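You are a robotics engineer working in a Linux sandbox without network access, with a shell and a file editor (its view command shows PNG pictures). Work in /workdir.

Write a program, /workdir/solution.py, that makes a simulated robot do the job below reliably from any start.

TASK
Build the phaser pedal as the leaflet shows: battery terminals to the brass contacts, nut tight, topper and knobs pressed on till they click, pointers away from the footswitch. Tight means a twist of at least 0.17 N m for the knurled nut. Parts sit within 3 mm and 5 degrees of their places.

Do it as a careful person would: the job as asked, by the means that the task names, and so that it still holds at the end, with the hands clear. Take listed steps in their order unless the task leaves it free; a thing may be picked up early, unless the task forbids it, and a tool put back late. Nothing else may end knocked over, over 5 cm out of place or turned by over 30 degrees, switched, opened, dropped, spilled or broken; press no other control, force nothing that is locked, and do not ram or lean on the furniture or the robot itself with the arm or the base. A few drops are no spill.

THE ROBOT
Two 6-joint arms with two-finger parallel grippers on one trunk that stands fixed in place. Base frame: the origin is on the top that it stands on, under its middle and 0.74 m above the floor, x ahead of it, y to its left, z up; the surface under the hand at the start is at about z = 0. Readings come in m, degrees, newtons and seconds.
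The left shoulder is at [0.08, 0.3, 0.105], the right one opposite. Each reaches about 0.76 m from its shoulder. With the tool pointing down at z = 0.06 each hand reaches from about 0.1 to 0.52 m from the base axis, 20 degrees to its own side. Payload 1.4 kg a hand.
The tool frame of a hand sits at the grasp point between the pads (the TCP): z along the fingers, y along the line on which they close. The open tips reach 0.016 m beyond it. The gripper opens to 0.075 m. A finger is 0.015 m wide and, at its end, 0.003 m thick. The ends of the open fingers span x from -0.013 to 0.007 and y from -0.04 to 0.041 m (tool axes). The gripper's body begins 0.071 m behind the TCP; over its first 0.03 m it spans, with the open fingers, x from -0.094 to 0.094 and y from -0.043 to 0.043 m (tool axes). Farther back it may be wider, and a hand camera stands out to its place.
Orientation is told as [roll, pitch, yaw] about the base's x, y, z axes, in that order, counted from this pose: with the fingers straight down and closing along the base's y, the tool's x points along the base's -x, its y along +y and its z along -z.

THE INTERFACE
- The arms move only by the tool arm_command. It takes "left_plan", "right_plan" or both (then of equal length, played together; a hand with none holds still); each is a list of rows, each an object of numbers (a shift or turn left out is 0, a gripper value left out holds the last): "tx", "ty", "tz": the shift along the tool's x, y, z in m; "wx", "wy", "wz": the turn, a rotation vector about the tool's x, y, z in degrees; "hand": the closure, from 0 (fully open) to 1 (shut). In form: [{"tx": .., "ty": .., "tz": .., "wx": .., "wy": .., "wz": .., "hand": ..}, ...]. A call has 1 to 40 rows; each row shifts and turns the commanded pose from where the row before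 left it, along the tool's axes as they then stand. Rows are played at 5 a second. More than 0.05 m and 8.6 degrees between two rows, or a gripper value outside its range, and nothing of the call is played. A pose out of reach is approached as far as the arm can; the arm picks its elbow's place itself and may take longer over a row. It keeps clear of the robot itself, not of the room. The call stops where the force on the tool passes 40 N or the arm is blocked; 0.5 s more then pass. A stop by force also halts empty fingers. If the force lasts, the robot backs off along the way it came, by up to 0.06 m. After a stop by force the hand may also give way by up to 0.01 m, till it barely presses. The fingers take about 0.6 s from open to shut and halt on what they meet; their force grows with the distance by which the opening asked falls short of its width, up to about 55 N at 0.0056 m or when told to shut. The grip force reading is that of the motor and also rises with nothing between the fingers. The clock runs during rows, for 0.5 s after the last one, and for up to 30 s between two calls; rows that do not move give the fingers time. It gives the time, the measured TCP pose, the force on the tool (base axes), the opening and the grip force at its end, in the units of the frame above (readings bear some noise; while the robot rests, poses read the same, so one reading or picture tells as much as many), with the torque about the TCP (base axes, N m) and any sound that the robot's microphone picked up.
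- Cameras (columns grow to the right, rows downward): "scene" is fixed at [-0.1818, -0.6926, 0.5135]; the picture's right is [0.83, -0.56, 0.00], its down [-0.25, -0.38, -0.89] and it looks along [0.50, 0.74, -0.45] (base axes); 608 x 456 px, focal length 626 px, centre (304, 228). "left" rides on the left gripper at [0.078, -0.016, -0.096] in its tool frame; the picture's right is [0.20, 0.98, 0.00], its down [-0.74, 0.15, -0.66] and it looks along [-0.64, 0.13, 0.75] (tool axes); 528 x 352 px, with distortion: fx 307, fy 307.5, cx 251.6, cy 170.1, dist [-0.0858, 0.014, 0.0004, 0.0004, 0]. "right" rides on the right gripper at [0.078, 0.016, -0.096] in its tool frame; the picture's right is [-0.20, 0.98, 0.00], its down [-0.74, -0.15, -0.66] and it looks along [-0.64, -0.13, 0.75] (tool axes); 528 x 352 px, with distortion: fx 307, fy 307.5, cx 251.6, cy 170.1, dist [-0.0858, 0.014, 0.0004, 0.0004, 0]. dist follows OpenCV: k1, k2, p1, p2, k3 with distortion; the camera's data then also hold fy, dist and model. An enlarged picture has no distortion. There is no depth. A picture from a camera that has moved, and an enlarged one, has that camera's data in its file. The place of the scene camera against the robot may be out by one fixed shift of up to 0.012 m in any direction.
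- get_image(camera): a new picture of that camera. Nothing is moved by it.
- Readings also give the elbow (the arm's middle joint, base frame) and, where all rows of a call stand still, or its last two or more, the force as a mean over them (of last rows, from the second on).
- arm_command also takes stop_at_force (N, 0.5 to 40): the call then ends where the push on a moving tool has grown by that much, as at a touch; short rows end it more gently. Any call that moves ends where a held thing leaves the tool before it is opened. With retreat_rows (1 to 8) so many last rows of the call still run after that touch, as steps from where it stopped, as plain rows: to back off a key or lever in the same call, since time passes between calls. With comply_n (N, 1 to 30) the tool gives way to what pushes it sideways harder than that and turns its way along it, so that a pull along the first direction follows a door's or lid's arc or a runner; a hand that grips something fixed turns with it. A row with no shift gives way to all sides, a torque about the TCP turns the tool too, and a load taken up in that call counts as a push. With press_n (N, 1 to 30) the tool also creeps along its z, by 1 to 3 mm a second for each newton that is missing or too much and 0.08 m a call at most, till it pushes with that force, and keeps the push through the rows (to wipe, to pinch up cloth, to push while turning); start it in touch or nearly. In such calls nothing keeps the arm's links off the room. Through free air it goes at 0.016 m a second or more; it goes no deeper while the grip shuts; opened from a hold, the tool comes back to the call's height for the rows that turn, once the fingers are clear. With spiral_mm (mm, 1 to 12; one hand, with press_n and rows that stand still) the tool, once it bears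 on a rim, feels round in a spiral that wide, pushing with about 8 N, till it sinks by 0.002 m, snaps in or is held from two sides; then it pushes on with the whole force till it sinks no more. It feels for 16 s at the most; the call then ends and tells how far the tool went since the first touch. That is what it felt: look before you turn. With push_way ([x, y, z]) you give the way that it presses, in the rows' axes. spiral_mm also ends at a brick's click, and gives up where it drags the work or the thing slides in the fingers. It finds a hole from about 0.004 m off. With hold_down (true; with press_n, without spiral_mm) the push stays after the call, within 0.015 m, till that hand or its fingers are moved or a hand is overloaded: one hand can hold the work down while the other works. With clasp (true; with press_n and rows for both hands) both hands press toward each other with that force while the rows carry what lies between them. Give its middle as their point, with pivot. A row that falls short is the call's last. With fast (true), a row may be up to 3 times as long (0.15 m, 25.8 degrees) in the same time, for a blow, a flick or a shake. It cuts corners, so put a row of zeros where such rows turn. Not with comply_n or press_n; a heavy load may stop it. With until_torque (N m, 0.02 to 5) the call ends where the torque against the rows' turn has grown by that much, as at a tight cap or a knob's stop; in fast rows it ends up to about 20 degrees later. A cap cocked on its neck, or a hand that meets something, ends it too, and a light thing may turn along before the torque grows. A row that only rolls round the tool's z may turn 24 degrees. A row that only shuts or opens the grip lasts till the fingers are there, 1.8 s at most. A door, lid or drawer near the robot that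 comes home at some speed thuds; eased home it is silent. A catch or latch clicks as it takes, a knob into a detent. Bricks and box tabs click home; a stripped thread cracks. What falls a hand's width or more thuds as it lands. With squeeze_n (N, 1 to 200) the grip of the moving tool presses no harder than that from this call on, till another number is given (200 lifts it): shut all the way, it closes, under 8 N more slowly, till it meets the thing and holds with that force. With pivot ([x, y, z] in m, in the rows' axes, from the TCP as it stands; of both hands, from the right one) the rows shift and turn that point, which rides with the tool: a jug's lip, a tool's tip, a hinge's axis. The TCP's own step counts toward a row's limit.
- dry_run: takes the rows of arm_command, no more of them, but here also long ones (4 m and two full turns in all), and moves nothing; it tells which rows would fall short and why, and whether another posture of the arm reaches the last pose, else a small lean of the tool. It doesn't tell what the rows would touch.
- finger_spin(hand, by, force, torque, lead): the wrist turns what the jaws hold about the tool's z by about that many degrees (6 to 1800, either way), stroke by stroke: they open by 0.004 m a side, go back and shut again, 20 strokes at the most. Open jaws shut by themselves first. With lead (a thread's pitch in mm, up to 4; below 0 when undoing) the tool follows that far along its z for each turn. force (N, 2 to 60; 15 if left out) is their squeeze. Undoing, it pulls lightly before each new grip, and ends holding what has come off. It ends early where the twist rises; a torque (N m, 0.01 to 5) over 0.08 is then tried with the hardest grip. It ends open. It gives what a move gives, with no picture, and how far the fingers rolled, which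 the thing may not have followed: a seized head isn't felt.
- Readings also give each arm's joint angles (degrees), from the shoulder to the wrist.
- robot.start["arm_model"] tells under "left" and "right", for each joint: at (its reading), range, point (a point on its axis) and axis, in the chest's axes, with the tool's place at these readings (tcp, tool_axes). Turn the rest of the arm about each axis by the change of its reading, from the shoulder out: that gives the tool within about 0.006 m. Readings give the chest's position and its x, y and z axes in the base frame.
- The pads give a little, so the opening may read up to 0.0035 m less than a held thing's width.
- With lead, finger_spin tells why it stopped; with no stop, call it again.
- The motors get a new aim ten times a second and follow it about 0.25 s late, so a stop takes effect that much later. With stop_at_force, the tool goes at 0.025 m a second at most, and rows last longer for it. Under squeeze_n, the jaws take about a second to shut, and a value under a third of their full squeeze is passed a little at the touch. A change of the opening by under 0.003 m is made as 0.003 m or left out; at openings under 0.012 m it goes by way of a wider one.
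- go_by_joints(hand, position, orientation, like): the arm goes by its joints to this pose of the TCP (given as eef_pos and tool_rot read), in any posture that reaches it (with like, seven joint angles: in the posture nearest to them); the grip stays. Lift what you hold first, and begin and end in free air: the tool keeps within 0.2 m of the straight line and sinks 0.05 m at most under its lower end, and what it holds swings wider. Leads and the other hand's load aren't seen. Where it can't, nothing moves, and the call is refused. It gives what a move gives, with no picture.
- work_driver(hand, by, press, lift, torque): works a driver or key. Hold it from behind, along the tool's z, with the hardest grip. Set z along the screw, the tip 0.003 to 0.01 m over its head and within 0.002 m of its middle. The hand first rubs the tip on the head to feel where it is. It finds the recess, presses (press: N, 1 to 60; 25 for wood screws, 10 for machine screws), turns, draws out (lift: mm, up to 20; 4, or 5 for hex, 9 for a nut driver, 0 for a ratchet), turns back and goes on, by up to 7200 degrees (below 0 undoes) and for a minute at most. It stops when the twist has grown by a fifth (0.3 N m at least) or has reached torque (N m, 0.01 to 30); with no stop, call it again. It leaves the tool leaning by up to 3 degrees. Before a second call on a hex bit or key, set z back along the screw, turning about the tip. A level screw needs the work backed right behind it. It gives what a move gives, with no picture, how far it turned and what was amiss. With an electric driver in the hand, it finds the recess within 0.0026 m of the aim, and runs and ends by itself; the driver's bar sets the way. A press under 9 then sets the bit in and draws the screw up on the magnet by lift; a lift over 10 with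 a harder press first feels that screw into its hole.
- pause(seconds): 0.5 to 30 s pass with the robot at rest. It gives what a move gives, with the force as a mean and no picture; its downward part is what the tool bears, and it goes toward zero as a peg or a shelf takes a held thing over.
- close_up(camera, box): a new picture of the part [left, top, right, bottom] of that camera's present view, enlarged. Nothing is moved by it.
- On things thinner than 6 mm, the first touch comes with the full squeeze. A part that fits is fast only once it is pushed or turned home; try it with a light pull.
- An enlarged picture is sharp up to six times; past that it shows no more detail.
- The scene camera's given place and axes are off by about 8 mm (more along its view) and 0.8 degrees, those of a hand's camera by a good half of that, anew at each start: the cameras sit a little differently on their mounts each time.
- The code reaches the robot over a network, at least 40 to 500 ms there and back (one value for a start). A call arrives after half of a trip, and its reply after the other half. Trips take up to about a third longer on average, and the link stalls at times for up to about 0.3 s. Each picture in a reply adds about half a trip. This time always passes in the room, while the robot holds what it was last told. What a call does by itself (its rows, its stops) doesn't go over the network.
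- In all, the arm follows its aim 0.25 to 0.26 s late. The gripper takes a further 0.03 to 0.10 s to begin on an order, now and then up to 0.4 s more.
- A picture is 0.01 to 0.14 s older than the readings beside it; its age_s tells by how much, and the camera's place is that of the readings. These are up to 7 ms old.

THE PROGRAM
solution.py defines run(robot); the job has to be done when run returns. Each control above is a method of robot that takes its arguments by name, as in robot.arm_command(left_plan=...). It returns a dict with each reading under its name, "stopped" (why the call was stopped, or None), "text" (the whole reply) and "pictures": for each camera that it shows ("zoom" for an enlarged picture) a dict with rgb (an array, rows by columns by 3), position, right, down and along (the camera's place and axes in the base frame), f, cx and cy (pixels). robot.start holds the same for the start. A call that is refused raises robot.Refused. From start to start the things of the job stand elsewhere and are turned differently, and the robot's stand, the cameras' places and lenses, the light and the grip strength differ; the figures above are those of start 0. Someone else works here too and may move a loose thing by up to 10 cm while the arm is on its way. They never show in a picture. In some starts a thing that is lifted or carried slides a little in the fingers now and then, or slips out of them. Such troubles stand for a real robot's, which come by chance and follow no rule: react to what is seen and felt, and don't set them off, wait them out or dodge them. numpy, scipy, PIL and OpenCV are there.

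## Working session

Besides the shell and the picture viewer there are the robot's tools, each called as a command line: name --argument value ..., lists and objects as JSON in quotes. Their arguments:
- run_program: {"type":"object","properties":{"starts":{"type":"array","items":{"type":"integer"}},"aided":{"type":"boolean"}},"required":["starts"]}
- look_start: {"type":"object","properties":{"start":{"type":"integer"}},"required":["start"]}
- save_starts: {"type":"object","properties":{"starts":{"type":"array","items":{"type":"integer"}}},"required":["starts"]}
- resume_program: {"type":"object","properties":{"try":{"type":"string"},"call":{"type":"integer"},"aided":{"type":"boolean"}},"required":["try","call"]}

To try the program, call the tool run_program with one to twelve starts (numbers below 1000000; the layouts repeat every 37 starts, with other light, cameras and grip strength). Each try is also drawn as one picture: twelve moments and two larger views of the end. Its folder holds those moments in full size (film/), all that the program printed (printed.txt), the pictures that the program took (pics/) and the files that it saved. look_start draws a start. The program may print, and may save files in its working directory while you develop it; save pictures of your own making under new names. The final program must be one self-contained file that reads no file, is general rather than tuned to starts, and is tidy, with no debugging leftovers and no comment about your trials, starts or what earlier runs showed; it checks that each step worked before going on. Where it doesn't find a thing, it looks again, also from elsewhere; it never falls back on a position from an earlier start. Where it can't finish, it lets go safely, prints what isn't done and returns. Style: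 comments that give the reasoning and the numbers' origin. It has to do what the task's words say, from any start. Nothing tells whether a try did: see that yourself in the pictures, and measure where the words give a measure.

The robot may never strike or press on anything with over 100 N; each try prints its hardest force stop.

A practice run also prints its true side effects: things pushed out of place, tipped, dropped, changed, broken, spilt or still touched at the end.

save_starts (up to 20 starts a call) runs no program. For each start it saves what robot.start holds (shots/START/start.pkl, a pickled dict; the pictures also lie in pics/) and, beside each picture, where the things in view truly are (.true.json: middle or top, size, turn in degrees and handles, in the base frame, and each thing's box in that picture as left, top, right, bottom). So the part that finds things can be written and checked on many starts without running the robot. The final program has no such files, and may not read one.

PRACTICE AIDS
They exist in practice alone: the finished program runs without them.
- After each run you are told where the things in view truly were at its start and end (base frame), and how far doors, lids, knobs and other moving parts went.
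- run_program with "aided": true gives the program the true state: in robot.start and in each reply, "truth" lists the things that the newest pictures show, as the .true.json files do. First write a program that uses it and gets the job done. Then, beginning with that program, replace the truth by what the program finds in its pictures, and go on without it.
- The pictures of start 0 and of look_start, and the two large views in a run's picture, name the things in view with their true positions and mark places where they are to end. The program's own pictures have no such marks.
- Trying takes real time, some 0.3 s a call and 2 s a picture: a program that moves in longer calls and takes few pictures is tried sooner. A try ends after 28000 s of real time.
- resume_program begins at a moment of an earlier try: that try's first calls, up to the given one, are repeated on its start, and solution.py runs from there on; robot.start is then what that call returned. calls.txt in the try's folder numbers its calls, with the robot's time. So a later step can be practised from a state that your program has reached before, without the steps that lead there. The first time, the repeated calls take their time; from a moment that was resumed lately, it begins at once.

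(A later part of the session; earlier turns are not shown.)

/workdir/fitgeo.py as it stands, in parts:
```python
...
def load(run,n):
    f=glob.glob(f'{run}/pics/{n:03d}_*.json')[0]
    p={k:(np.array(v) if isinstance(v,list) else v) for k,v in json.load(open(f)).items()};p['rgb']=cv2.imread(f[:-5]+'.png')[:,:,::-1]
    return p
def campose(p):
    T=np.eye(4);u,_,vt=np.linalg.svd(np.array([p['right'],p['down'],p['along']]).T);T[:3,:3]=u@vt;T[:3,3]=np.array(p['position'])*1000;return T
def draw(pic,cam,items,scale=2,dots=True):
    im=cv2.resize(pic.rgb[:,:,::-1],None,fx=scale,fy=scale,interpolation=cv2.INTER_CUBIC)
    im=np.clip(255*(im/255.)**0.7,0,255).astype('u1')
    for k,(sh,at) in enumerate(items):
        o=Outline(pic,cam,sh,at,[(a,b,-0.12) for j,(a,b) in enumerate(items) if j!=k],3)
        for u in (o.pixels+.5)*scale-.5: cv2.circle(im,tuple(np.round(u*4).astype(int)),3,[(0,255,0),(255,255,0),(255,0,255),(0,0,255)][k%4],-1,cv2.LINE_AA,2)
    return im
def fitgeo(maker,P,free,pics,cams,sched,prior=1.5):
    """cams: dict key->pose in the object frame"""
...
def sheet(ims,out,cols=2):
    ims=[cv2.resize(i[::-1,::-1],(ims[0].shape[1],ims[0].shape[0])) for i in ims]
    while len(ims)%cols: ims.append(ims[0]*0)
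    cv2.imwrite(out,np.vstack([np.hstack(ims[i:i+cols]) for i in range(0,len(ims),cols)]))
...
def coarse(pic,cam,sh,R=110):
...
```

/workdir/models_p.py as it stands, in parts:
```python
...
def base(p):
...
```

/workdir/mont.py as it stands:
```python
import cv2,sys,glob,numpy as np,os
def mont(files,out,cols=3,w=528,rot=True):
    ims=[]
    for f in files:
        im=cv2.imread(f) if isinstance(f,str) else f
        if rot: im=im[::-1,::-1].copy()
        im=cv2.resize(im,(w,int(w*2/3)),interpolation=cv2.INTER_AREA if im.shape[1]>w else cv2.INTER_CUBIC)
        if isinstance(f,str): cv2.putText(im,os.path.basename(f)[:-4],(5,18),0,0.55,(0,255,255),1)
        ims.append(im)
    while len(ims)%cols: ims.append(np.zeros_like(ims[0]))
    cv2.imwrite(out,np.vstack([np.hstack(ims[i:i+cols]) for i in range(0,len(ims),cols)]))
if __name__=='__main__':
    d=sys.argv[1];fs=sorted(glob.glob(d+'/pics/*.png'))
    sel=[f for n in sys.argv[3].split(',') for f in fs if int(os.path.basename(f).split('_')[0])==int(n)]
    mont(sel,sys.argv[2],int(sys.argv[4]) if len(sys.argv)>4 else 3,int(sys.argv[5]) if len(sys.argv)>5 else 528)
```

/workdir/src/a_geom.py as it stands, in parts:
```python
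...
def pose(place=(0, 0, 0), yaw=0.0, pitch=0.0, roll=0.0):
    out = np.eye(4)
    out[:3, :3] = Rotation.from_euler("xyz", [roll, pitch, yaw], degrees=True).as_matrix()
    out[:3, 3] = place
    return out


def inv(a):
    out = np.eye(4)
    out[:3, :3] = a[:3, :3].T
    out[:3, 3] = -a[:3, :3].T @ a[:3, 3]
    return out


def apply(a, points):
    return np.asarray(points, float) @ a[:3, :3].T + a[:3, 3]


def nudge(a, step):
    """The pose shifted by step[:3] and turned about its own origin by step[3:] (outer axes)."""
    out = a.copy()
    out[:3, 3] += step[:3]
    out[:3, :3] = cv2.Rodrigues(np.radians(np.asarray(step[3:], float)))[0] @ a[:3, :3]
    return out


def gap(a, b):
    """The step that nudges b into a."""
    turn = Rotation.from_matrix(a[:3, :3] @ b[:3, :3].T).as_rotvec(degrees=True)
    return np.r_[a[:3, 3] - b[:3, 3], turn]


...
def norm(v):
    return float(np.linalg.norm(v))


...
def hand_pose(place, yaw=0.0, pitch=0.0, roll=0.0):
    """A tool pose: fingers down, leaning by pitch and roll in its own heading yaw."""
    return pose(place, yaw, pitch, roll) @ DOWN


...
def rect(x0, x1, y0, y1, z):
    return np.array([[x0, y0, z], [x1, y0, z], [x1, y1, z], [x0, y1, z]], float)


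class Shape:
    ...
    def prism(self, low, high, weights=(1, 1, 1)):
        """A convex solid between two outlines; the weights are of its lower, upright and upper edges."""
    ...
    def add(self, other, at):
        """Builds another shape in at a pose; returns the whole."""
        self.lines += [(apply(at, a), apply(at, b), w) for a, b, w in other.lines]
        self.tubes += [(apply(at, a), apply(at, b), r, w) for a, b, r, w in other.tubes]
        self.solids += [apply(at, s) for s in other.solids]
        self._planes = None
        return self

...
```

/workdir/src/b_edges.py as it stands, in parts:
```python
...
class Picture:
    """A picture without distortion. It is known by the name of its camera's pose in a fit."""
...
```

run_program --starts '[8,3]' --aided true

```text
start 8: the program ran to its end; ended at 155 s after 104 calls; force stops 0; side effects: none; picture: runs/007_start8/film.png
truly, at the start (base frame, m): pedal base middle [0.301, -0.043, 0.034], turned -93.0 degrees; pedal jack middle [0.248, 0.27, 0.016], turned -88.0 degrees; pedal jack middle [0.303, 0.272, 0.016], turned -88.0 degrees; block battery middle [0.367, 0.233, 0.015], turned -88.0 degrees; phaser circuit board middle [0.27, 0.2, 0.032], turned -88.0 degrees; pedal shell middle [0.288, -0.15, 0.027], turned -89.0 degrees; knurled nut middle [0.229, -0.209, 0.011], turned 1.0 degrees; footswitch topper middle [0.259, -0.252, 0.013], turned 1.0 degrees; pointer knob middle [0.289, -0.208, 0.015], turned -89.0 degrees; pointer knob middle [0.319, -0.251, 0.015], turned -89.0 degrees; pointer knob middle [0.349, -0.207, 0.015], turned -89.0 degrees; teal band t-shirt middle [0.513, -0.271, 0.032], its own corners (two of the hem, then the upper outer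 ends) [[0.434, -0.275, 0.001], [0.506, -0.267, 0.001], [0.562, -0.369, 0.001], [0.458, -0.194, 0.001]], the middle of its top edge [0.597, -0.293, 0.005], 21% lying open; pedal electronics board middle [0.309, 0.231, 0.008], turned -88.0 degrees; pedal hardware board middle [0.289, -0.19, 0.005], turned -89.0 degrees; pedal leaflet middle [0.596, 0.305, 0.133], turned -89.0 degrees
truly, at the end (base frame, m): pedal base middle [0.301, -0.043, 0.034], turned -93.0 degrees; pedal jack middle [0.248, 0.27, 0.016], turned -88.0 degrees; pedal jack middle [0.303, 0.272, 0.016], turned -88.0 degrees; block battery middle [0.367, 0.233, 0.015], turned -88.0 degrees; phaser circuit board middle [0.27, 0.2, 0.032], turned -88.0 degrees; pedal shell middle [0.288, -0.15, 0.027], turned -89.0 degrees; knurled nut middle [0.229, -0.209, 0.011], turned 1.0 degrees; footswitch topper middle [0.259, -0.252, 0.013], turned 1.0 degrees; pointer knob middle [0.289, -0.208, 0.015], turned -89.0 degrees; pointer knob middle [0.319, -0.251, 0.015], turned -89.0 degrees; pointer knob middle [0.349, -0.207, 0.015], turned -89.0 degrees; pedal electronics board middle [0.309, 0.231, 0.008], turned -88.0 degrees; pedal hardware board middle [0.289, -0.19, 0.005], turned -89.0 degrees; teal band t-shirt middle [0.513, -0.271, 0.032], its own corners (two of the hem, then the upper outer ends) [[0.434, -0.275, 0.001], [0.506, -0.267, 0.001], [0.562, -0.369, 0.001], [0.458, -0.194, 0.001]], the middle of its top edge [0.597, -0.293, 0.005], 21% lying open; pedal leaflet middle [0.596, 0.305, 0.133], turned -89.0 degrees; kitchen scale middle [0.28, 0.75, 0.149], turned -90.0 degrees
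['right hand out of reach, approached as far as the arm can: row 6 (row 6: joint 6 at its end (1 is at the shoulder); short by 0.001 m and 6.0 degrees)'] None
['left hand out of reach, approached as far as the arm can: row 5 (row 5: joint 4 at its end (1 is at the shoulder); short by 0.003 m and 2.0 degrees)'] None
['left hand out of reach, approached as far as the arm can: row 5 (row 5: joint 4 at its end (1 is at the shoulder); short by 0.011 m and 5.0 degrees)'] None
['left hand out of reach, approached as far as the arm can: row 6 (row 6: joint 4 at its end (1 is at the shoulder); short by 0.007 m and 3.0 degrees)'] None

start 3: the program ran to its end; ended at 116 s after 104 calls; force stops 0; side effects: none; picture: runs/007_start3/film.png
truly, at the start (base frame, m): pedal base middle [0.255, -0.04, 0.034], turned -94.0 degrees; pedal jack middle [0.239, 0.266, 0.016], turned -87.0 degrees; pedal jack middle [0.294, 0.269, 0.016], turned -87.0 degrees; block battery middle [0.359, 0.232, 0.015], turned -87.0 degrees; phaser circuit board middle [0.262, 0.197, 0.032], turned -87.0 degrees; pedal shell middle [0.293, -0.161, 0.027], turned -90.0 degrees; knurled nut middle [0.233, -0.22, 0.011], turned 0.0 degrees; footswitch topper middle [0.263, -0.263, 0.013], turned 0.0 degrees; pointer knob middle [0.353, -0.219, 0.015], turned -90.0 degrees; teal band t-shirt middle [0.513, -0.271, 0.032], its own corners (two of the hem, then the upper outer ends) [[0.434, -0.275, 0.001], [0.506, -0.267, 0.001], [0.562, -0.369, 0.001], [0.458, -0.194, 0.001]], the middle of its top edge [0.597, -0.293, 0.005], 21% lying open; pedal electronics board middle [0.301, 0.229, 0.008], turned -87.0 degrees; pedal leaflet middle [0.585, 0.31, 0.133], turned -90.0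 degrees; pedal hardware board middle [0.293, -0.201, 0.005], turned -90.0 degrees
truly, at the end (base frame, m): pedal base middle [0.298, -0.066, 0.034], turned -93.0 degrees; pedal jack middle [0.239, 0.266, 0.016], turned -87.0 degrees; pedal jack middle [0.294, 0.269, 0.016], turned -87.0 degrees; block battery middle [0.359, 0.232, 0.015], turned -87.0 degrees; phaser circuit board middle [0.262, 0.197, 0.032], turned -87.0 degrees; pedal shell middle [0.293, -0.161, 0.027], turned -90.0 degrees; knurled nut middle [0.233, -0.22, 0.011], turned 0.0 degrees; footswitch topper middle [0.263, -0.263, 0.013], turned 0.0 degrees; pointer knob middle [0.293, -0.219, 0.015], turned -90.0 degrees; pointer knob middle [0.323, -0.263, 0.015], turned -90.0 degrees; pointer knob middle [0.353, -0.219, 0.015], turned -90.0 degrees; pedal electronics board middle [0.301, 0.229, 0.008], turned -87.0 degrees; pedal hardware board middle [0.293, -0.201, 0.005], turned -90.0 degrees; teal band t-shirt middle [0.513, -0.271, 0.032], its own corners (two of the hem, then the upper outer ends) [[0.434, -0.275, 0.001], [0.506, -0.267, 0.001], [0.562, -0.369, 0.001], [0.458, -0.194, 0.001]], the middle of its top edge [0.597, -0.293, 0.005], 21% lying open; pedal leaflet middle [0.585, 0.31, 0.133], turned -90.0 degrees; heated propagator warmth selector middle [0.1, -0.671, 0.155], turned to 0.0 degrees (shut 0.0, open 150.0)
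truly, parts that move: heated propagator warmth selector turns from 0 (shut) to 150 (open) degrees: 0 at the start, 0 to 0 on the way, 0 at the end
['right hand out of reach, approached as far as the arm can: row 6 (row 6: joint 6 at its end (1 is at the shoulder); short by 0.001 m and 6.0 degrees)'] None
['left hand out of reach, approached as far as the arm can: row 8 (row 8: joint 4 at its end (1 is at the shoulder); short by 0.013 m and 6.0 degrees)'] None
```

```bash
cd /workdir; python3 -c "
from mont import *;import pickle
am,L=pickle.load(open('runs/007_start8/log.pkl','rb'))
print(L[0]['pic'].keys(),L[0]['pic']['f'],L[0]['pic']['cx'],L[0]['pic']['cy'],L[0]['pic']['rgb'].shape)
g=lambda e:np.clip(255*(e['pic']['rgb'][:,:,::-1]/255.)**.6,0,255).astype('u1')
mont([g(e) for e in L if e['tag']!='cal'][:12],'tmp/a.png',3,600)
print([ (e['st']['left_gripper_width'],e['st']['right_gripper_width']) for e in L[:13]])
"
```

```text
dict_keys(['position', 'right', 'down', 'along', 'f', 'cx', 'cy', 'age_s', 'rgb']) 280.0 250.5 171.1 (354, 528, 3)
[(0.0, 0.0749), (0.0381, 0.0749), (0.0749, 0.0749), (0.0749, 0.0), (0.0749, 0.0381), (0.0749, 0.0749), (0.0749, 0.0749), (0.0749, 0.0749), (0.0749, 0.0749), (0.0749, 0.0749), (0.0749, 0.0749), (0.0749, 0.0), (0.0749, 0.0)]
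```

View /workdir/tmp/a.png

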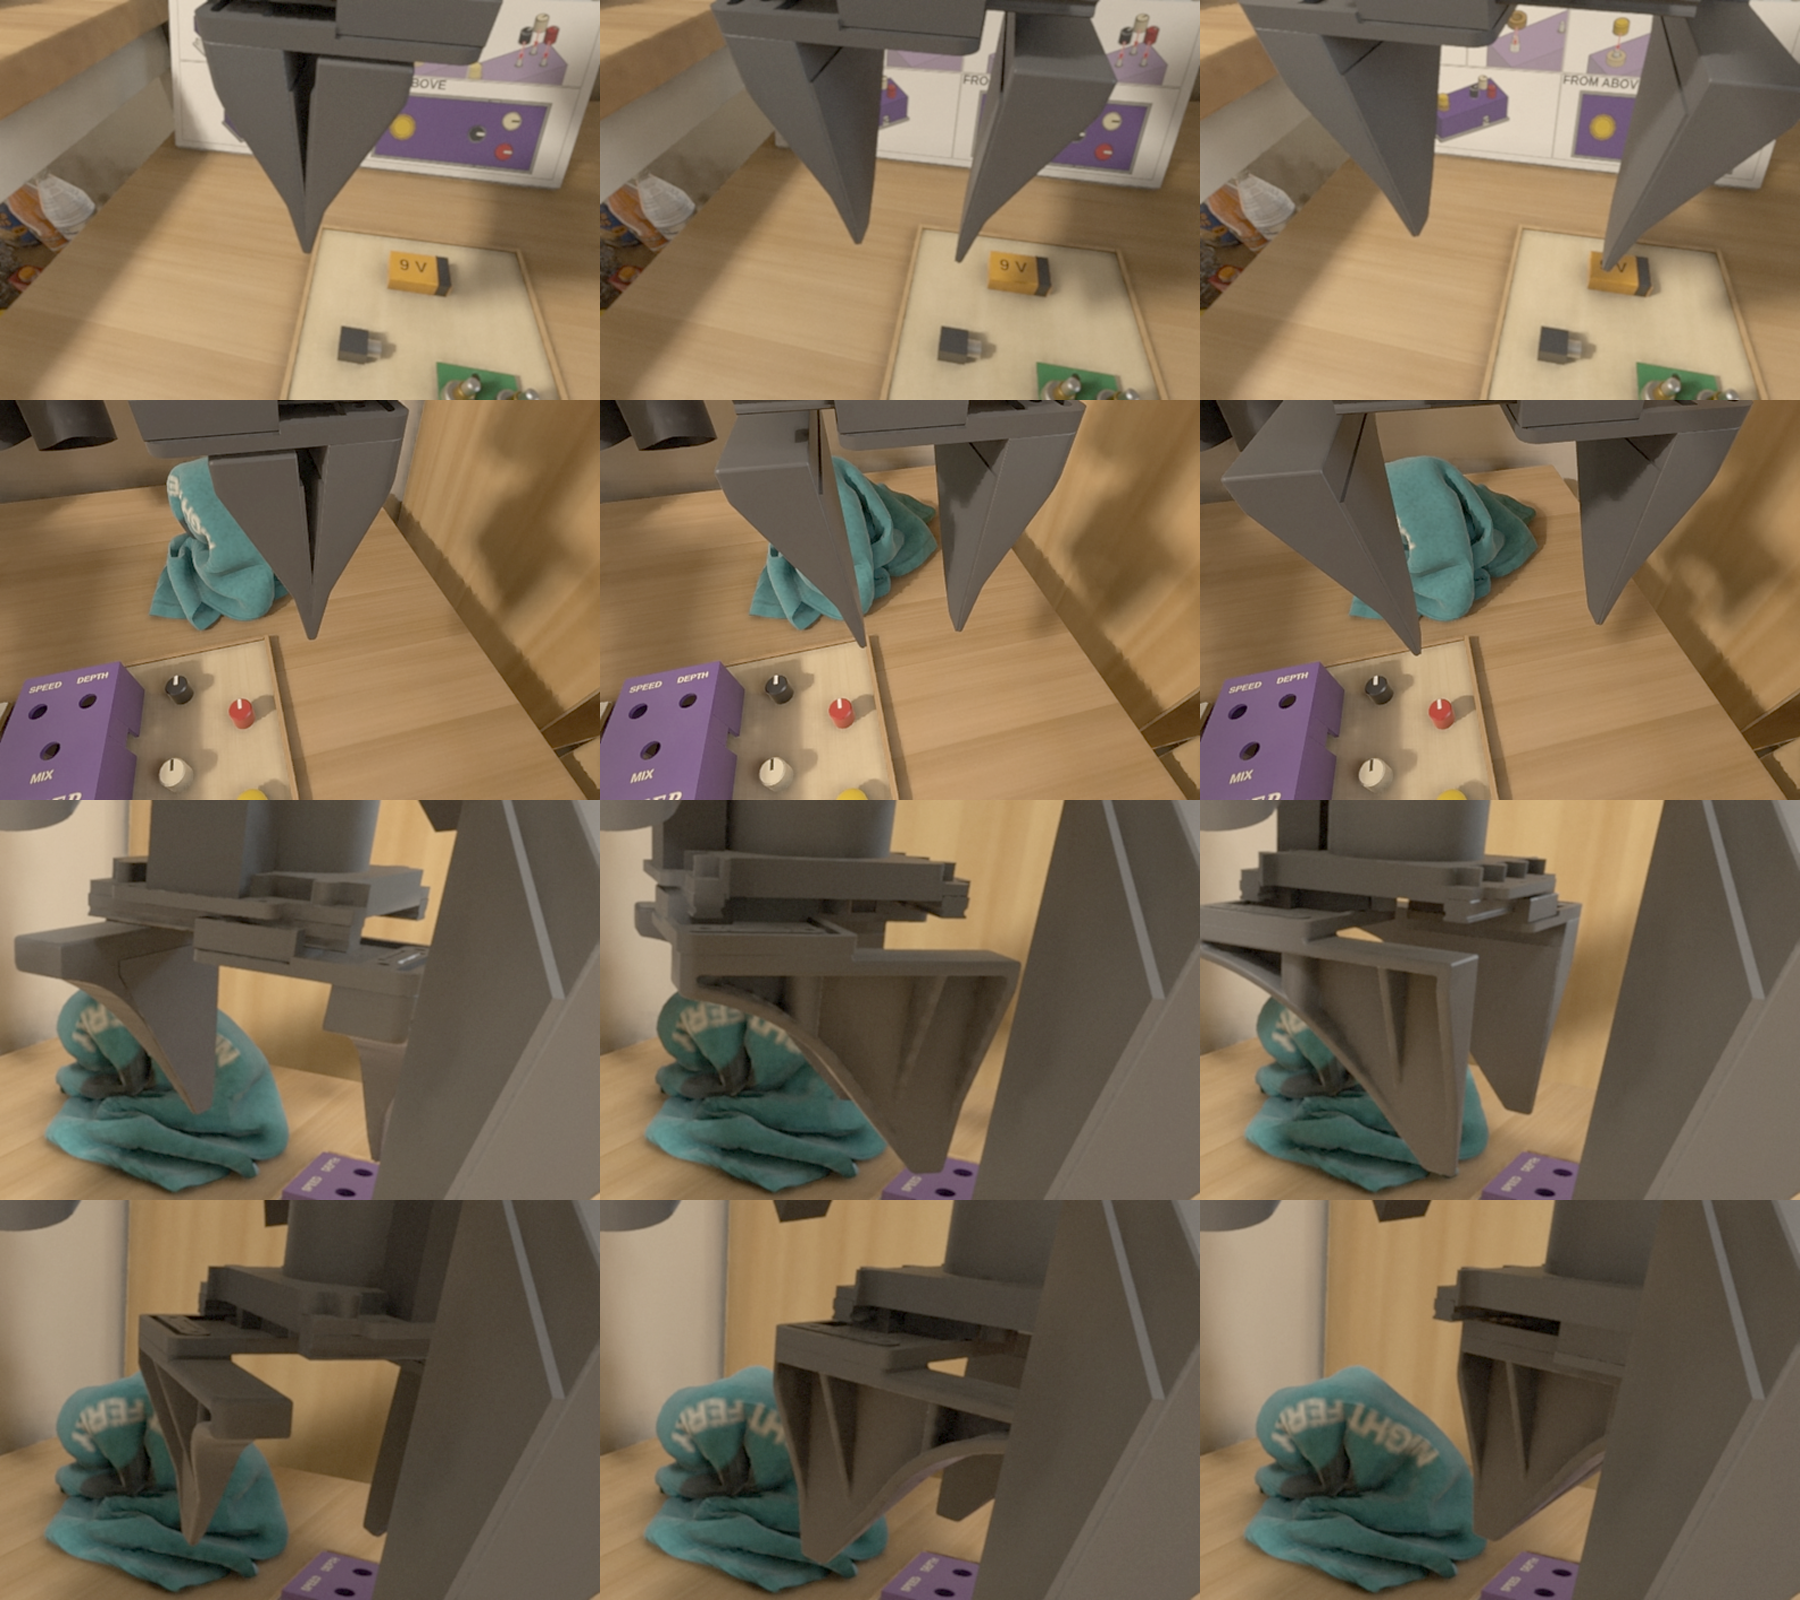

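```bash
cd /workdir; cat > tmp/cal.py <<'EOF'
import sys;sys.path.insert(0,'.')
from fitgeo import *;from models_p import *
P,_=pickle.load(open('tmp/basefit2.pkl','rb'));P={k:v*57/58 for k,v in P.items()};P['s0']=3;P['s1']=60;P['px']=74.6;P['py']=31.6
sh=base(P)
import io,contextlib
for run in ['007_start8','007_start3']:
    am,L=pickle.load(open(f'runs/{run}/log.pkl','rb'));out=[]
    for e in L:
        if e['tag']!='cal':continue
        b=[t for t in e['truth'] if t['name']=='pedal base']
        if not b: continue
        b=b[0];B=pose((b['centre'][0]*1000,b['centre'][1]*1000,0),b['yaw']+90)
        pic=Picture(e['pic'],0);c0=inv(B)@campose(e['pic'])
        with contextlib.redirect_stdout(io.StringIO()) as f:
            _,c=fitgeo(lambda p:sh,P,[],[pic],{0:coarse(pic,c0,sh,70)},[(1.2,0),(1,0),(.7,0),(.5,0),(.3,0),(.3,0)])
        s=f.getvalue().split('\n')[5]
        print(e['h'],b['centre'],gap(B@c[0],B@c0),s,np.array(e['st'][e['h']+'_joint angles'])[[0,1,3,4,5,6]].round())
        out.append((e['h'],B,B@c[0],e['st'],campose(e['pic']),float(s.split()[-1]),e['cmd']))
    pickle.dump((am,out),open(f'tmp/{run}.pkl','wb'))
EOF
python3 tmp/cal.py | awk 'NR%2==0'
```

```text
left [0.301, -0.043, 0.034] [  0.9   -8.69 -14.18  -0.07  -3.22   1.13] 0.3 rms 0.69 inl 0.72 [60. 17. 86. 68. 89. 60.]
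left [0.301, -0.043, 0.034] [ -0.14 -11.87 -12.75  -0.33  -2.98   1.28] 0.3 rms 0.67 inl 0.71 [63. 14. 92. 63. 92. 32.]
left [0.301, -0.043, 0.034] [ -3.9  -11.15  -9.37  -0.73  -2.5    0.92] 0.3 rms 0.62 inl 0.66 [61. 10. 98. 61. 98.  1.]
left [0.301, -0.043, 0.034] [ -6.36 -10.01  -6.36   0.25  -2.37   0.65] 0.3 rms 0.65 inl 0.67 [ 47.  29.  69.  83.  81. -44.]
left [0.301, -0.043, 0.034] [-7.72 -7.62 -1.63  0.66 -2.05  0.91] 0.3 rms 0.68 inl 0.64 [ 42.  14.  92.  67.  80. -77.]
left [0.301, -0.043, 0.034] [-8.67 -7.21 -3.15  0.57 -1.98  0.71] 0.3 rms 0.64 inl 0.7 [  50.   27.   70.   84.   92. -100.]
left [0.301, -0.043, 0.034] [-7.37 -9.22 -7.39 -0.46 -2.35  0.96] 0.3 rms 0.61 inl 0.71 [ 58.  18.  84.  74.  96. -42.]
left [0.301, -0.043, 0.034] [ -3.51 -11.4  -11.42  -0.53  -2.86   0.76] 0.3 rms 0.66 inl 0.69 [64. 23. 76. 84. 95. 14.]
left [0.301, -0.043, 0.034] [  1.51  -6.96 -11.49  -0.19  -3.06   1.  ] 0.3 rms 0.67 inl 0.67 [66. 26. 75. 76. 98. 86.]
right [0.301, -0.043, 0.034] [-6.77  1.24 -7.49 -0.04 -0.48 -1.29] 0.3 rms 0.54 inl 0.75 [ 57.   1. 104.  67.  95.  56.]
right [0.301, -0.043, 0.034] [-5.95  0.75 -8.74 -0.1  -1.07 -1.72] 0.3 rms 0.53 inl 0.76 [54. 18. 85. 83. 92. 24.]
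right [0.301, -0.043, 0.034] [-5.71 -2.12 -6.29 -0.02 -0.64 -1.67] 0.3 rms 0.6 inl 0.7 [ 50.   2. 103.  73.  90. -10.]
right [0.301, -0.043, 0.034] [-4.93 -2.23 -3.71 -0.19 -0.81 -1.47] 0.3 rms 0.57 inl 0.72 [ 38.  -4. 112.  64.  84. -52.]
right [0.301, -0.043, 0.034] [-2.52 -3.3  -3.74  0.21 -0.79 -1.42] 0.3 rms 0.63 inl 0.73 [ 38.  13.  88.  78.  89. -82.]
right [0.301, -0.043, 0.034] [-0.8  -2.72 -2.59  0.39 -0.64 -1.4 ] 0.3 rms 0.64 inl 0.72 [  32.   13.   90.   74.   83. -118.]
right [0.301, -0.043, 0.034] [-2.73 -2.6  -3.05 -0.3  -0.8  -1.35] 0.3 rms 0.61 inl 0.71 [ 30.  10.  97.  75.  78. -71.]
right [0.301, -0.043, 0.034] [-5.41 -1.2  -5.53 -0.15 -0.43 -1.32] 0.3 rms 0.62 inl 0.72 [ 42.  -8. 114.  65.  81.  -9.]
right [0.301, -0.043, 0.034] [-5.13  2.95 -6.43 -0.11 -0.55 -1.35] 0.3 rms 0.51 inl 0.73 [50. 21. 80. 84. 87. 69.]
left [0.298, -0.066, 0.034] [-9.48 -6.89 -8.76  0.19 -2.38  1.12] 0.3 rms 0.61 inl 0.73 [67. 12. 93. 67. 90. 66.]
left [0.298, -0.066, 0.034] [-9.87 -4.97 -9.55 -0.26 -2.35  1.19] 0.3 rms 0.71 inl 0.66 [70. 10. 98. 62. 93. 38.]
left [0.298, -0.066, 0.034] [-10.01  -1.03  -7.1   -0.37  -2.25   0.96] 0.3 rms 0.64 inl 0.68 [ 68.   5. 104.  61.  99.   8.]
left [0.298, -0.066, 0.034] [-9.26 -0.2  -2.72  0.5  -2.58  0.71] 0.3 rms 0.66 inl 0.64 [ 52.  21.  81.  78.  81. -38.]
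left [0.298, -0.066, 0.034] [-7.98 -0.65  3.08  1.14 -2.56  0.91] 0.3 rms 0.79 inl 0.62 [ 48.   6. 102.  64.  80. -71.]
left [0.298, -0.066, 0.034] [-5.76  2.96  0.23 -0.43 -2.22  0.86] 0.3 rms 0.62 inl 0.7 [ 56.  19.  80.  81.  92. -94.]
left [0.298, -0.066, 0.034] [-8.78  2.1  -4.71 -0.63 -2.15  0.87] 0.3 rms 0.62 inl 0.65 [ 65.  13.  90.  73.  96. -36.]
left [0.298, -0.066, 0.034] [-10.59  -5.36 -12.67  -0.67  -2.89   1.2 ] 0.3 rms 0.68 inl 0.68 [71. 18. 82. 83. 95. 22.]
left [0.298, -0.066, 0.034] [-8.03 -6.45 -8.26 -0.42 -2.31  0.95] 0.3 rms 0.67 inl 0.59 [72. 22. 82. 75. 98. 92.]
right [0.298, -0.066, 0.034] [-12.12   5.83  -0.74   0.25  -1.54  -1.31] 0.3 rms 0.69 inl 0.7 [ 66.  -2. 108.  68.  96.  65.]
right [0.298, -0.066, 0.034] [-11.97   3.64   0.56   0.16  -1.75  -1.58] 0.3 rms 0.68 inl 0.62 [61. 13. 91. 82. 91. 30.]
right [0.298, -0.066, 0.034] [-12.13  -3.32   4.95  -0.12  -1.17  -1.57] 0.3 rms 0.7 inl 0.51 [ 58.  -3. 108.  74.  90.  -2.]
right [0.298, -0.066, 0.034] [-9.1  -8.69  6.08 -0.28 -0.85 -1.52] 0.3 rms 0.64 inl 0.63 [ 46. -12. 119.  64.  86. -44.]
right [0.298, -0.066, 0.034] [-4.24 -8.79  9.43 -0.41 -1.14 -1.47] 0.3 rms 0.64 inl 0.67 [ 44.   6.  97.  77.  89. -76.]
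right [0.298, -0.066, 0.034] [ 1.05 -8.21 10.82 -0.75 -1.13 -1.5 ] 0.3 rms 0.68 inl 0.68 [  37.    5.   99.   72.   84. -113.]
right [0.298, -0.066, 0.034] [ -5.8  -10.18   8.03  -0.76  -1.01  -1.5 ] 0.3 rms 0.66 inl 0.64 [ 36.   1. 106.  73.  79. -65.]
right [0.298, -0.066, 0.034] [-12.99  -4.44   4.69  -0.28  -0.88  -1.39] 0.3 rms 0.71 inl 0.55 [ 51. -16. 120.  65.  83.   0.]
right [0.298, -0.066, 0.034] [-9.06 10.33  3.67  0.01 -1.62 -1.46] 0.3 rms 0.69 inl 0.65 [56. 14. 88. 82. 87. 76.]
```

```bash
cd /workdir; cat > tmp/cal2.py <<'EOF'
import sys;sys.path.insert(0,'.')
from fitgeo import *;from lib0 import Kin,rpy2R
def rd(st,h): 
    r=st[h+'_tool_rot'];return hand_pose(np.array(st[h+'_eef_pos'])*1000,r[2],r[1],r[0])
def frames(k,q):
    T=np.eye(4);out=[]
    for i in k.idx:
        a=k.A[i]/norm(k.A[i]);out.append((apply(T,k.P[i])*1000,T[:3,:3]@a))
        R=Rotation.from_rotvec(a*np.radians(q[i]-k.at[i])).as_matrix();M=np.eye(4);M[:3,:3]=R;M[:3,3]=k.P[i]-R@k.P[i];T=T@M
    return out
for run in ['007_start8','007_start3']:
    am,D=pickle.load(open(f'tmp/{run}.pkl','rb'))
    for h in ('left','right'):
        k=Kin(am[h]);A=[];y=[];Q=[];E=[]
        for hh,B,C,st,C0,inl,cmd in D:
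            if hh!=h or inl<.5: continue
            q=st[h+'_joint angles'];F=frames(k,q);c=C0[:3,3];T=rd(st,h);Q.append(q)
            Tk=k.fk(q);Tk[:3,3]*=1000;E.append(gap(T,Tk))
            J=np.array([np.r_[np.cross(a,c-p)*np.pi/180,a] for p,a in F]).T
            Rm=np.zeros((6,6));Rm[:3,:3]=Rm[3:,3:]=T[:3,:3]
            Jb=np.array([[1,0,0,0,0,0],[0,1,0,0,0,0],np.r_[np.cross([0,0,1],c-B[:3,3])*np.pi/180,0,0,1]]).T
            pts=[((F[1][0]+F[2][0])/2,1.,1),((F[2][0]+F[3][0])/2,.8,2),(F[4][0],.5,3),(T[:3,3]-T[:3,2]*100,.9,5)]
            tau=np.array([sum(m*np.cross(x-p,[0,0,-9.81])@a/1000 for x,m,n in pts if n>=i) for i,(p,a) in enumerate(F)])
            M=np.c_[J,Rm,Jb,J*tau]
            # residual at the base, where the picture pins it down
            S=np.eye(6);d=(B[:3,3]+[0,0,20]-c)*np.pi/180;S[:3,3:]=-np.array([[0,-d[2],d[1]],[d[2],0,-d[0]],[-d[1],d[0],0]])
            A.append(S@M);y.append(S@gap(C,C0))
        A=np.array(A);y=np.array(y);W=1/np.array([.5,.5,.5,.2,.2,.2])
        print(run,h,'fk-vs-read',np.array(E).std(0))
        for flex in (1e-4,1):
            pr=np.r_[np.full(6,1.5),3,3,3,.4,.4,.4,.4,.4,.4,np.full(6,flex)]
            x=np.linalg.lstsq(np.r_[(A*W[:,None]).reshape(-1,21),np.diag(1/pr)],np.r_[(y*W).ravel(),np.zeros(21)],rcond=None)[0]
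            r=y-A@x;print(' off',x[:6],'cam',x[6:12],'base',x[12:15],'flex',x[15:],'\n   res',r.std(0))
        if run=='007_start8':print(r[:10])
EOF
python3 tmp/cal2.py
```

```text
007_start8 left fk-vs-read [0.21 0.2  0.14 0.04 0.03 0.05]
 off [ 1.28 -0.01  1.41 -2.54  2.3   1.48] cam [-4.64 -1.31  2.11  0.05 -0.58 -0.03] base [-0.53  0.6   0.55] flex [ 0.  0. -0. -0.  0.  0.] 
   res [0.77 0.63 0.91 0.14 0.18 0.11]
 off [ 1.29 -0.9   1.71 -2.52  2.34  1.44] cam [-4.26 -1.27  2.8   0.09 -0.3  -0.03] base [-0.24  0.18  0.6 ] flex [-0.    0.1  -0.07  0.36  0.83  0.23] 
   res [0.73 0.65 0.8  0.16 0.15 0.1 ]
[[ 0.94  0.46 -0.22 -0.3  -0.28  0.11]
 [ 0.49 -0.06 -1.13 -0.05 -0.21 -0.03]
 [-0.26 -0.97 -0.56 -0.21 -0.39  0.02]
 [ 1.35 -0.47 -1.48  0.17 -0.2   0.05]
 [-0.56 -1.16 -0.81 -0.14 -0.17  0.1 ]
 [-1.21 -0.8  -0.34  0.04  0.09 -0.21]
 [-0.57 -0.48  0.54  0.02 -0.14 -0.05]
 [-0.34  0.13  1.08 -0.17 -0.1  -0.11]
 [-0.36 -0.67  0.81  0.22 -0.2  -0.17]
 [ 0.58  0.25  1.09  0.17 -0.19 -0.06]]
007_start8 right fk-vs-read [0.18 0.28 0.21 0.05 0.05 0.04]
 off [ 0.23 -0.54  2.04 -2.    0.08  1.16] cam [ 3.45 -0.89 -1.63  0.48  0.12  0.13] base [-0.4  -0.33 -0.39] flex [-0.  0. -0.  0. -0.  0.] 
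   res [0.57 0.38 1.01 0.14 0.15 0.14]
 off [ 0.25 -1.06  4.4  -1.37  0.11  1.27] cam [ 4.22 -0.8   1.54  0.47  0.45  0.15] base [-0.16 -0.1  -0.29] flex [ 0.    0.07 -0.69  1.56  0.96  0.45] 
   res [0.5  0.36 0.76 0.12 0.14 0.14]
[[-0.23 -0.73 -1.4  -0.04 -0.26  0.05]
 [-0.16  0.31 -1.22 -0.07 -0.38  0.21]
 [-0.21  0.39 -0.02  0.02 -0.08  0.09]
 [ 1.1  -0.35 -1.06 -0.05 -0.34 -0.29]
 [-0.34  0.12  0.37 -0.03  0.05 -0.01]
 [-0.09 -0.68 -0.41 -0.09  0.12 -0.2 ]
 [-0.62  0.15  0.58 -0.24 -0.08  0.05]
 [ 0.04  0.4   0.62 -0.32 -0.14  0.05]
 [ 0.18 -0.08  0.71  0.13 -0.04 -0.21]
 [-0.65 -0.06  0.32 -0.16  0.08  0.04]]
007_start3 left fk-vs-read [0.14 0.16 0.23 0.05 0.03 0.05]
 off [ 1.08 -0.55  2.28 -2.84  1.78  1.37] cam [ 2.09 -2.9  -2.31 -0.46 -0.11 -0.02] base [-0.95  1.32  0.51] flex [-0.  0. -0.  0.  0. -0.] 
   res [0.87 0.86 1.47 0.38 0.25 0.2 ]
 off [ 1.19 -2.1   4.87 -1.87  1.9   1.5 ] cam [ 3.56 -2.8   3.19 -0.37  0.71 -0.03] base [-0.41  0.5   0.47] flex [-0.    0.18 -0.84  2.49  2.35 -0.44] 
   res [0.91 0.8  0.96 0.3  0.19 0.19]
007_start3 right fk-vs-read [0.2  0.17 0.23 0.06 0.04 0.05]
 off [ 0.65 -0.72  1.69 -1.76  0.98  1.53] cam [  8.34   3.07 -11.17   0.02   0.15   0.06] base [-0.11  0.03 -0.56] flex [-0. -0. -0.  0. -0.  0.] 
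   res [1.14 0.58 1.42 0.13 0.24 0.16]
 off [ 0.68 -0.95  3.67 -0.74  1.    1.73] cam [ 9.42  3.28 -6.27  0.03  0.54  0.08] base [-0.04  0.07 -0.38] flex [-0.    0.04 -0.72  1.93  1.23  0.33] 
   res [1.05 0.6  1.28 0.12 0.21 0.16]
```

```bash
cd /workdir; cat >> models_p.py <<'EOF'
FING=dict(xc=-3.,a0=-9,b0=3,t0=3,a1=-16,b1=6,t1=5,z1=4,a2=-42,b2=16,t2=15,z2=-30,a3=-62,b3=23,t3=22,z3=-52,g=1.5)
def finger(p):
    g=type('P',(),p);s=Shape()
    lev=[(g.a0,g.b0,g.t0,16),(g.a1,g.b1,g.t1,g.z1),(g.a2,g.b2,g.t2,g.z2),(g.a3,g.b3,g.t3,g.z3)]
    R=[rect(a,b,g.g*(16-z)/68,t,z) for a,b,t,z in lev]
    for i in range(3): s.prism(R[i],R[i+1],(1 if i==0 else 0,1,0))
    return s
def gripper(p,w,side):
    f=finger(p);s=Shape()
    s.add(f,pose((0,w/2,0)));s.add(f,pose((2*p['xc'],-w/2,0),180))
    return s if side=='right' else Shape().add(s,np.diag([1,-1,1,1.]))
EOF
cat > tmp/fg.py <<'EOF'
import sys;sys.path.insert(0,'.')
from fitgeo import *;from models_p import *
def rd(st,h): 
    r=st[h+'_tool_rot'];return hand_pose(np.array(st[h+'_eef_pos'])*1000,r[2],r[1],r[0])
am,L=pickle.load(open('runs/007_start8/log.pkl','rb'))
# triangulate in right own pictures
E=L[3:6]
def tri(obs,sgn):
    A=np.zeros((3,3));b=np.zeros(3)
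    for e,uv in zip(E,obs):
        if uv is None: continue
        p=e['pic'];C=nudge(inv(rd(e['st'],'right'))@campose(p),[3.5,-.9,-1.6,0,0,0])
        u=528-uv[0]*528/600;v=354-uv[1]*354/400
        d=C[:3,:3]@np.array([(u-p['cx'])/p['f'],(v-p['cy'])/p['f'],1]);d/=norm(d);o=C[:3,3]-[0,sgn*e['st']['right_gripper_width']*500,0]
        M=np.eye(3)-np.outer(d,d);A+=M;b+=M@o
    return np.linalg.solve(A,b)
print('A in top',tri([(298,52),(212,66),(122,73)],1),'A out top',tri([(210,58),(116,72),(22,80)],1),'A tip',tri([(312,239),(264,248),(218,255)],1),'B tip',tri([(314,239),(358,231),(400,225)],-1))
ims=[]
for e in L[:6]:
    h=e['h'];C=nudge(inv(rd(e['st'],h))@campose(e['pic']),[3.5,-.9,-1.6,0,0,0] if h=='right' else [-4.5,-1.3,2.3,0,0,0])
    ims.append(draw(Picture(e['pic'],0),C,[(gripper(FING,e['st'][h+'_gripper_width']*1000,h),np.eye(4))],1.15))
sheet(ims,'tmp/a.png',3)
EOF
python3 tmp/fg.py
```

```text
A in top [  9.92   4.54 -66.14] A out top [  9.21  23.87 -66.26] A tip [8.18 1.77 8.61] B tip [7.29 0.68 9.89]
```

View /workdir/tmp/a.png

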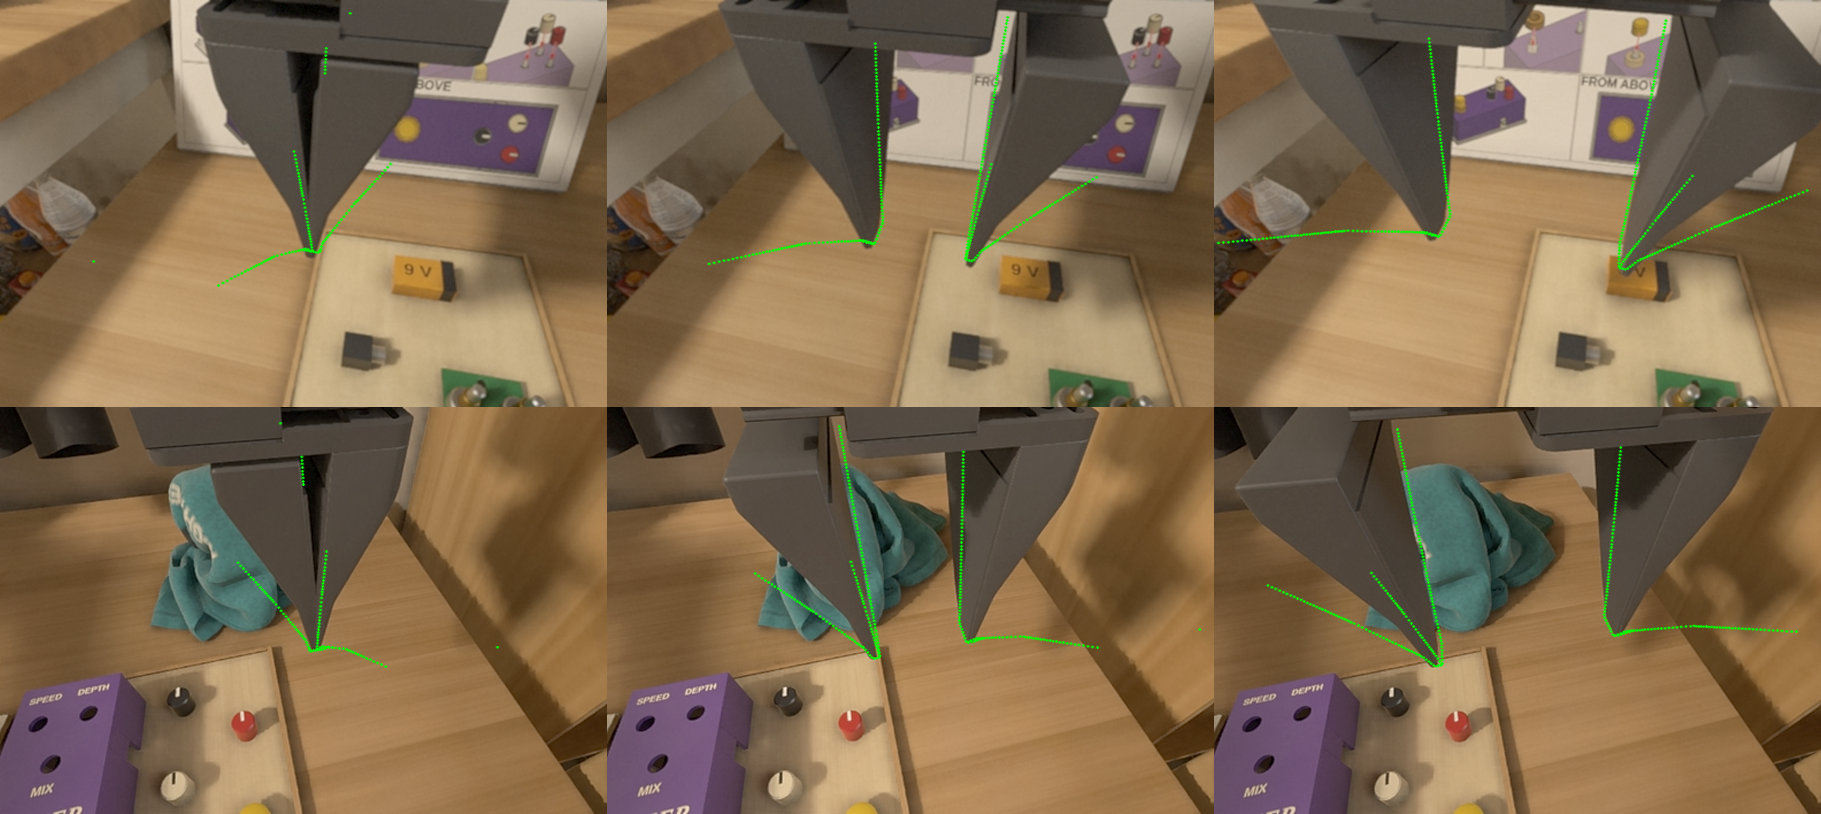

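```bash
cd /workdir; python3 - <<'EOF'
s=open('models_p.py').read()
s=s[:s.index('FING=')]
s+='''
FING=dict(a0=-7,b0=4,t0=3,a1=-15,b1=6,t1=5,z1=2,a2=-36,b2=8,t2=15,z2=-30,a3=-56,b3=9,t3=23,z3=-52,g=3.5,g0=0)
def finger(p):
    g=type('P',(),p);s=Shape()
    lev=[(g.a0,g.b0,g.t0,16),(g.a1,g.b1,g.t1,g.z1),(g.a2,g.b2,g.t2,g.z2),(g.a3,g.b3,g.t3,g.z3)]
    R=[rect(a,b,g.g0+g.g*(16-z)/68,t,z) for a,b,t,z in lev]
    for i in range(3): s.prism(R[i],R[i+1],(1 if i==0 else 0,1,0))
    return s
def gripper(p,w,side=None):
    f=finger(p);s=Shape()
    s.add(f,pose((0,w/2,0)));s.add(f,np.diag([1,-1,1,1.])@pose((0,w/2,0)))
    return s
'''
open('models_p.py','w').write(s)
EOF
cat src/a_geom.py > solution.py; cat >> solution.py <<'EOF'
import pickle
CAM={'left':np.array([78,-16,-96.]),'right':np.array([78,16,-96.])}
def rd(st,h): 
    r=st[h+'_tool_rot'];return hand_pose(np.array(st[h+'_eef_pos'])*1000,r[2],r[1],r[0])
def run(robot):
    st=robot.start;log=[];cmd={h:rd(st,h) for h in CAM}
    rng=np.random.default_rng(1)
    def go(h,T,hand=None,tail=1):
        nonlocal st
        a=cmd[h];g=gap(T,a);n=int(max(2,np.ceil(norm(g[:3])/25),np.ceil(norm(g[3:])/7)));rows=[]
        for i in range(n):
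            b=nudge(cmd[h],g*(i+1)/n);d=inv(a)@b;w=Rotation.from_matrix(d[:3,:3]).as_rotvec(degrees=True);a=b
            rows.append(dict(zip(['tx','ty','tz','wx','wy','wz'],map(float,np.r_[d[:3,3]/1000,w]))))
            if hand is not None: rows[-1]['hand']=hand
        st=robot.arm_command(**{h+'_plan':rows+[{}]*tail});cmd[h]=T
        bad=[l for l in st['text'].split('\n') if 'reach' in l]
        if bad or st['stopped']: print(bad,st['stopped']);cmd[h]=rd(st,h)
    def shot(h,X=None,size=200,tag=''):
        if X is None: box=[0,0,528,352]
        else:
            T=rd(st,h);s=1 if h=='left' else -1
            ax=np.array([[.2*s,.98,0],[-.74,.15*s,-.66],[-.64,.13*s,.75]]);d=ax@(apply(inv(T),X)-CAM[h])
            uv=np.array([251.6,170.1])+307*d[:2]/d[2];w=np.clip(307*size/d[2],88,528);hh=w*2/3
            l=np.clip(uv[0]-w/2,0,528-w);t=np.clip(uv[1]-hh/2,0,352-hh);box=[l,t,l+w,t+hh]
        r=robot.close_up(camera=h,box=[float(b) for b in box])
        log.append(dict(tag=tag,h=h,pic=r['pictures']['zoom'],st={k:v for k,v in st.items() if k not in('pictures','text')},truth=r.get('truth'),cmd=cmd[h]))
    def view(X,yaw,d,pitch=0,roll=0,h='left'):
        T=hand_pose((0,0,0),yaw,pitch,roll);T[:3,3]=X+T[:3,:3]@CAM[h]/norm(CAM[h])*d;return T
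    for h in CAM:
        go(h,hand_pose((330,90 if h=='left' else -90,130),0))
        for c in (1,.5,0): go(h,cmd[h],c,4);shot(h,apply(rd(st,h),(0,0,0)),[160,100,70][int(c*2)],tag='own')
    X=np.array([330,-90,100.])
    go('right',hand_pose(X,0),.7)
    go('left',hand_pose((315,50,110),-90,-35))
    for yaw in (0,45,90,135,160):
        go('right',hand_pose(X,yaw));shot('left',X+[0,0,25],190,'grip');shot('left',X-[0,0,5],70,'grip')
    pickle.dump((robot.start['arm_model'],log),open('log.pkl','wb'))
EOF
```

```text
(no output)
```

run_program --starts '[8]'

```text
start 8: the program ran to its end; ended at 45 s after 31 calls; force stops 0; side effects: none; picture: runs/008_start8/film.png
truly, at the start (base frame, m): pedal base middle [0.301, -0.043, 0.034], turned -93.0 degrees; pedal jack middle [0.248, 0.27, 0.016], turned -88.0 degrees; pedal jack middle [0.303, 0.272, 0.016], turned -88.0 degrees; block battery middle [0.367, 0.233, 0.015], turned -88.0 degrees; phaser circuit board middle [0.27, 0.2, 0.032], turned -88.0 degrees; pedal shell middle [0.288, -0.15, 0.027], turned -89.0 degrees; knurled nut middle [0.229, -0.209, 0.011], turned 1.0 degrees; footswitch topper middle [0.259, -0.252, 0.013], turned 1.0 degrees; pointer knob middle [0.289, -0.208, 0.015], turned -89.0 degrees; pointer knob middle [0.319, -0.251, 0.015], turned -89.0 degrees; pointer knob middle [0.349, -0.207, 0.015], turned -89.0 degrees; teal band t-shirt middle [0.513, -0.271, 0.032], its own corners (two of the hem, then the upper outer ends) [[0.434, -0.275, 0.001], [0.506, -0.267, 0.001], [0.562, -0.369, 0.001], [0.458, -0.194, 0.001]], the middle of its top edge [0.597, -0.293, 0.005], 21% lying open; pedal electronics board middle [0.309, 0.231, 0.008], turned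 -88.0 degrees; pedal hardware board middle [0.289, -0.19, 0.005], turned -89.0 degrees; pedal leaflet middle [0.596, 0.305, 0.133], turned -89.0 degrees
truly, at the end (base frame, m): pedal base middle [0.301, -0.043, 0.034], turned -93.0 degrees; pedal jack middle [0.248, 0.27, 0.016], turned -88.0 degrees; block battery middle [0.367, 0.233, 0.015], turned -88.0 degrees; phaser circuit board middle [0.27, 0.2, 0.032], turned -88.0 degrees; pedal shell middle [0.288, -0.15, 0.027], turned -89.0 degrees; knurled nut middle [0.229, -0.209, 0.011], turned 1.0 degrees; footswitch topper middle [0.259, -0.252, 0.013], turned 1.0 degrees; pointer knob middle [0.289, -0.208, 0.015], turned -89.0 degrees; pedal hardware board middle [0.289, -0.19, 0.005], turned -89.0 degrees; pedal electronics board middle [0.309, 0.231, 0.008], turned -88.0 degrees; teal band t-shirt middle [0.513, -0.271, 0.032], its own corners (two of the hem, then the upper outer ends) [[0.434, -0.275, 0.001], [0.506, -0.267, 0.001], [0.562, -0.369, 0.001], [0.458, -0.194, 0.001]], the middle of its top edge [0.597, -0.293, 0.005], 21% lying open; pedal leaflet middle [0.596, 0.305, 0.133], turned -89.0 degrees
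```

```bash
cd /workdir; python3 -c "
from mont import *;import pickle
am,L=pickle.load(open('runs/008_start8/log.pkl','rb'))
g=lambda e:np.clip(255*(e['pic']['rgb'][:,:,::-1]/255.)**.6,0,255).astype('u1')
mont([g(L[i]) for i in (3,4,5,6,7,10,11,12,13)],'tmp/a.png',3,528)
"
```

```text
(no output)
```

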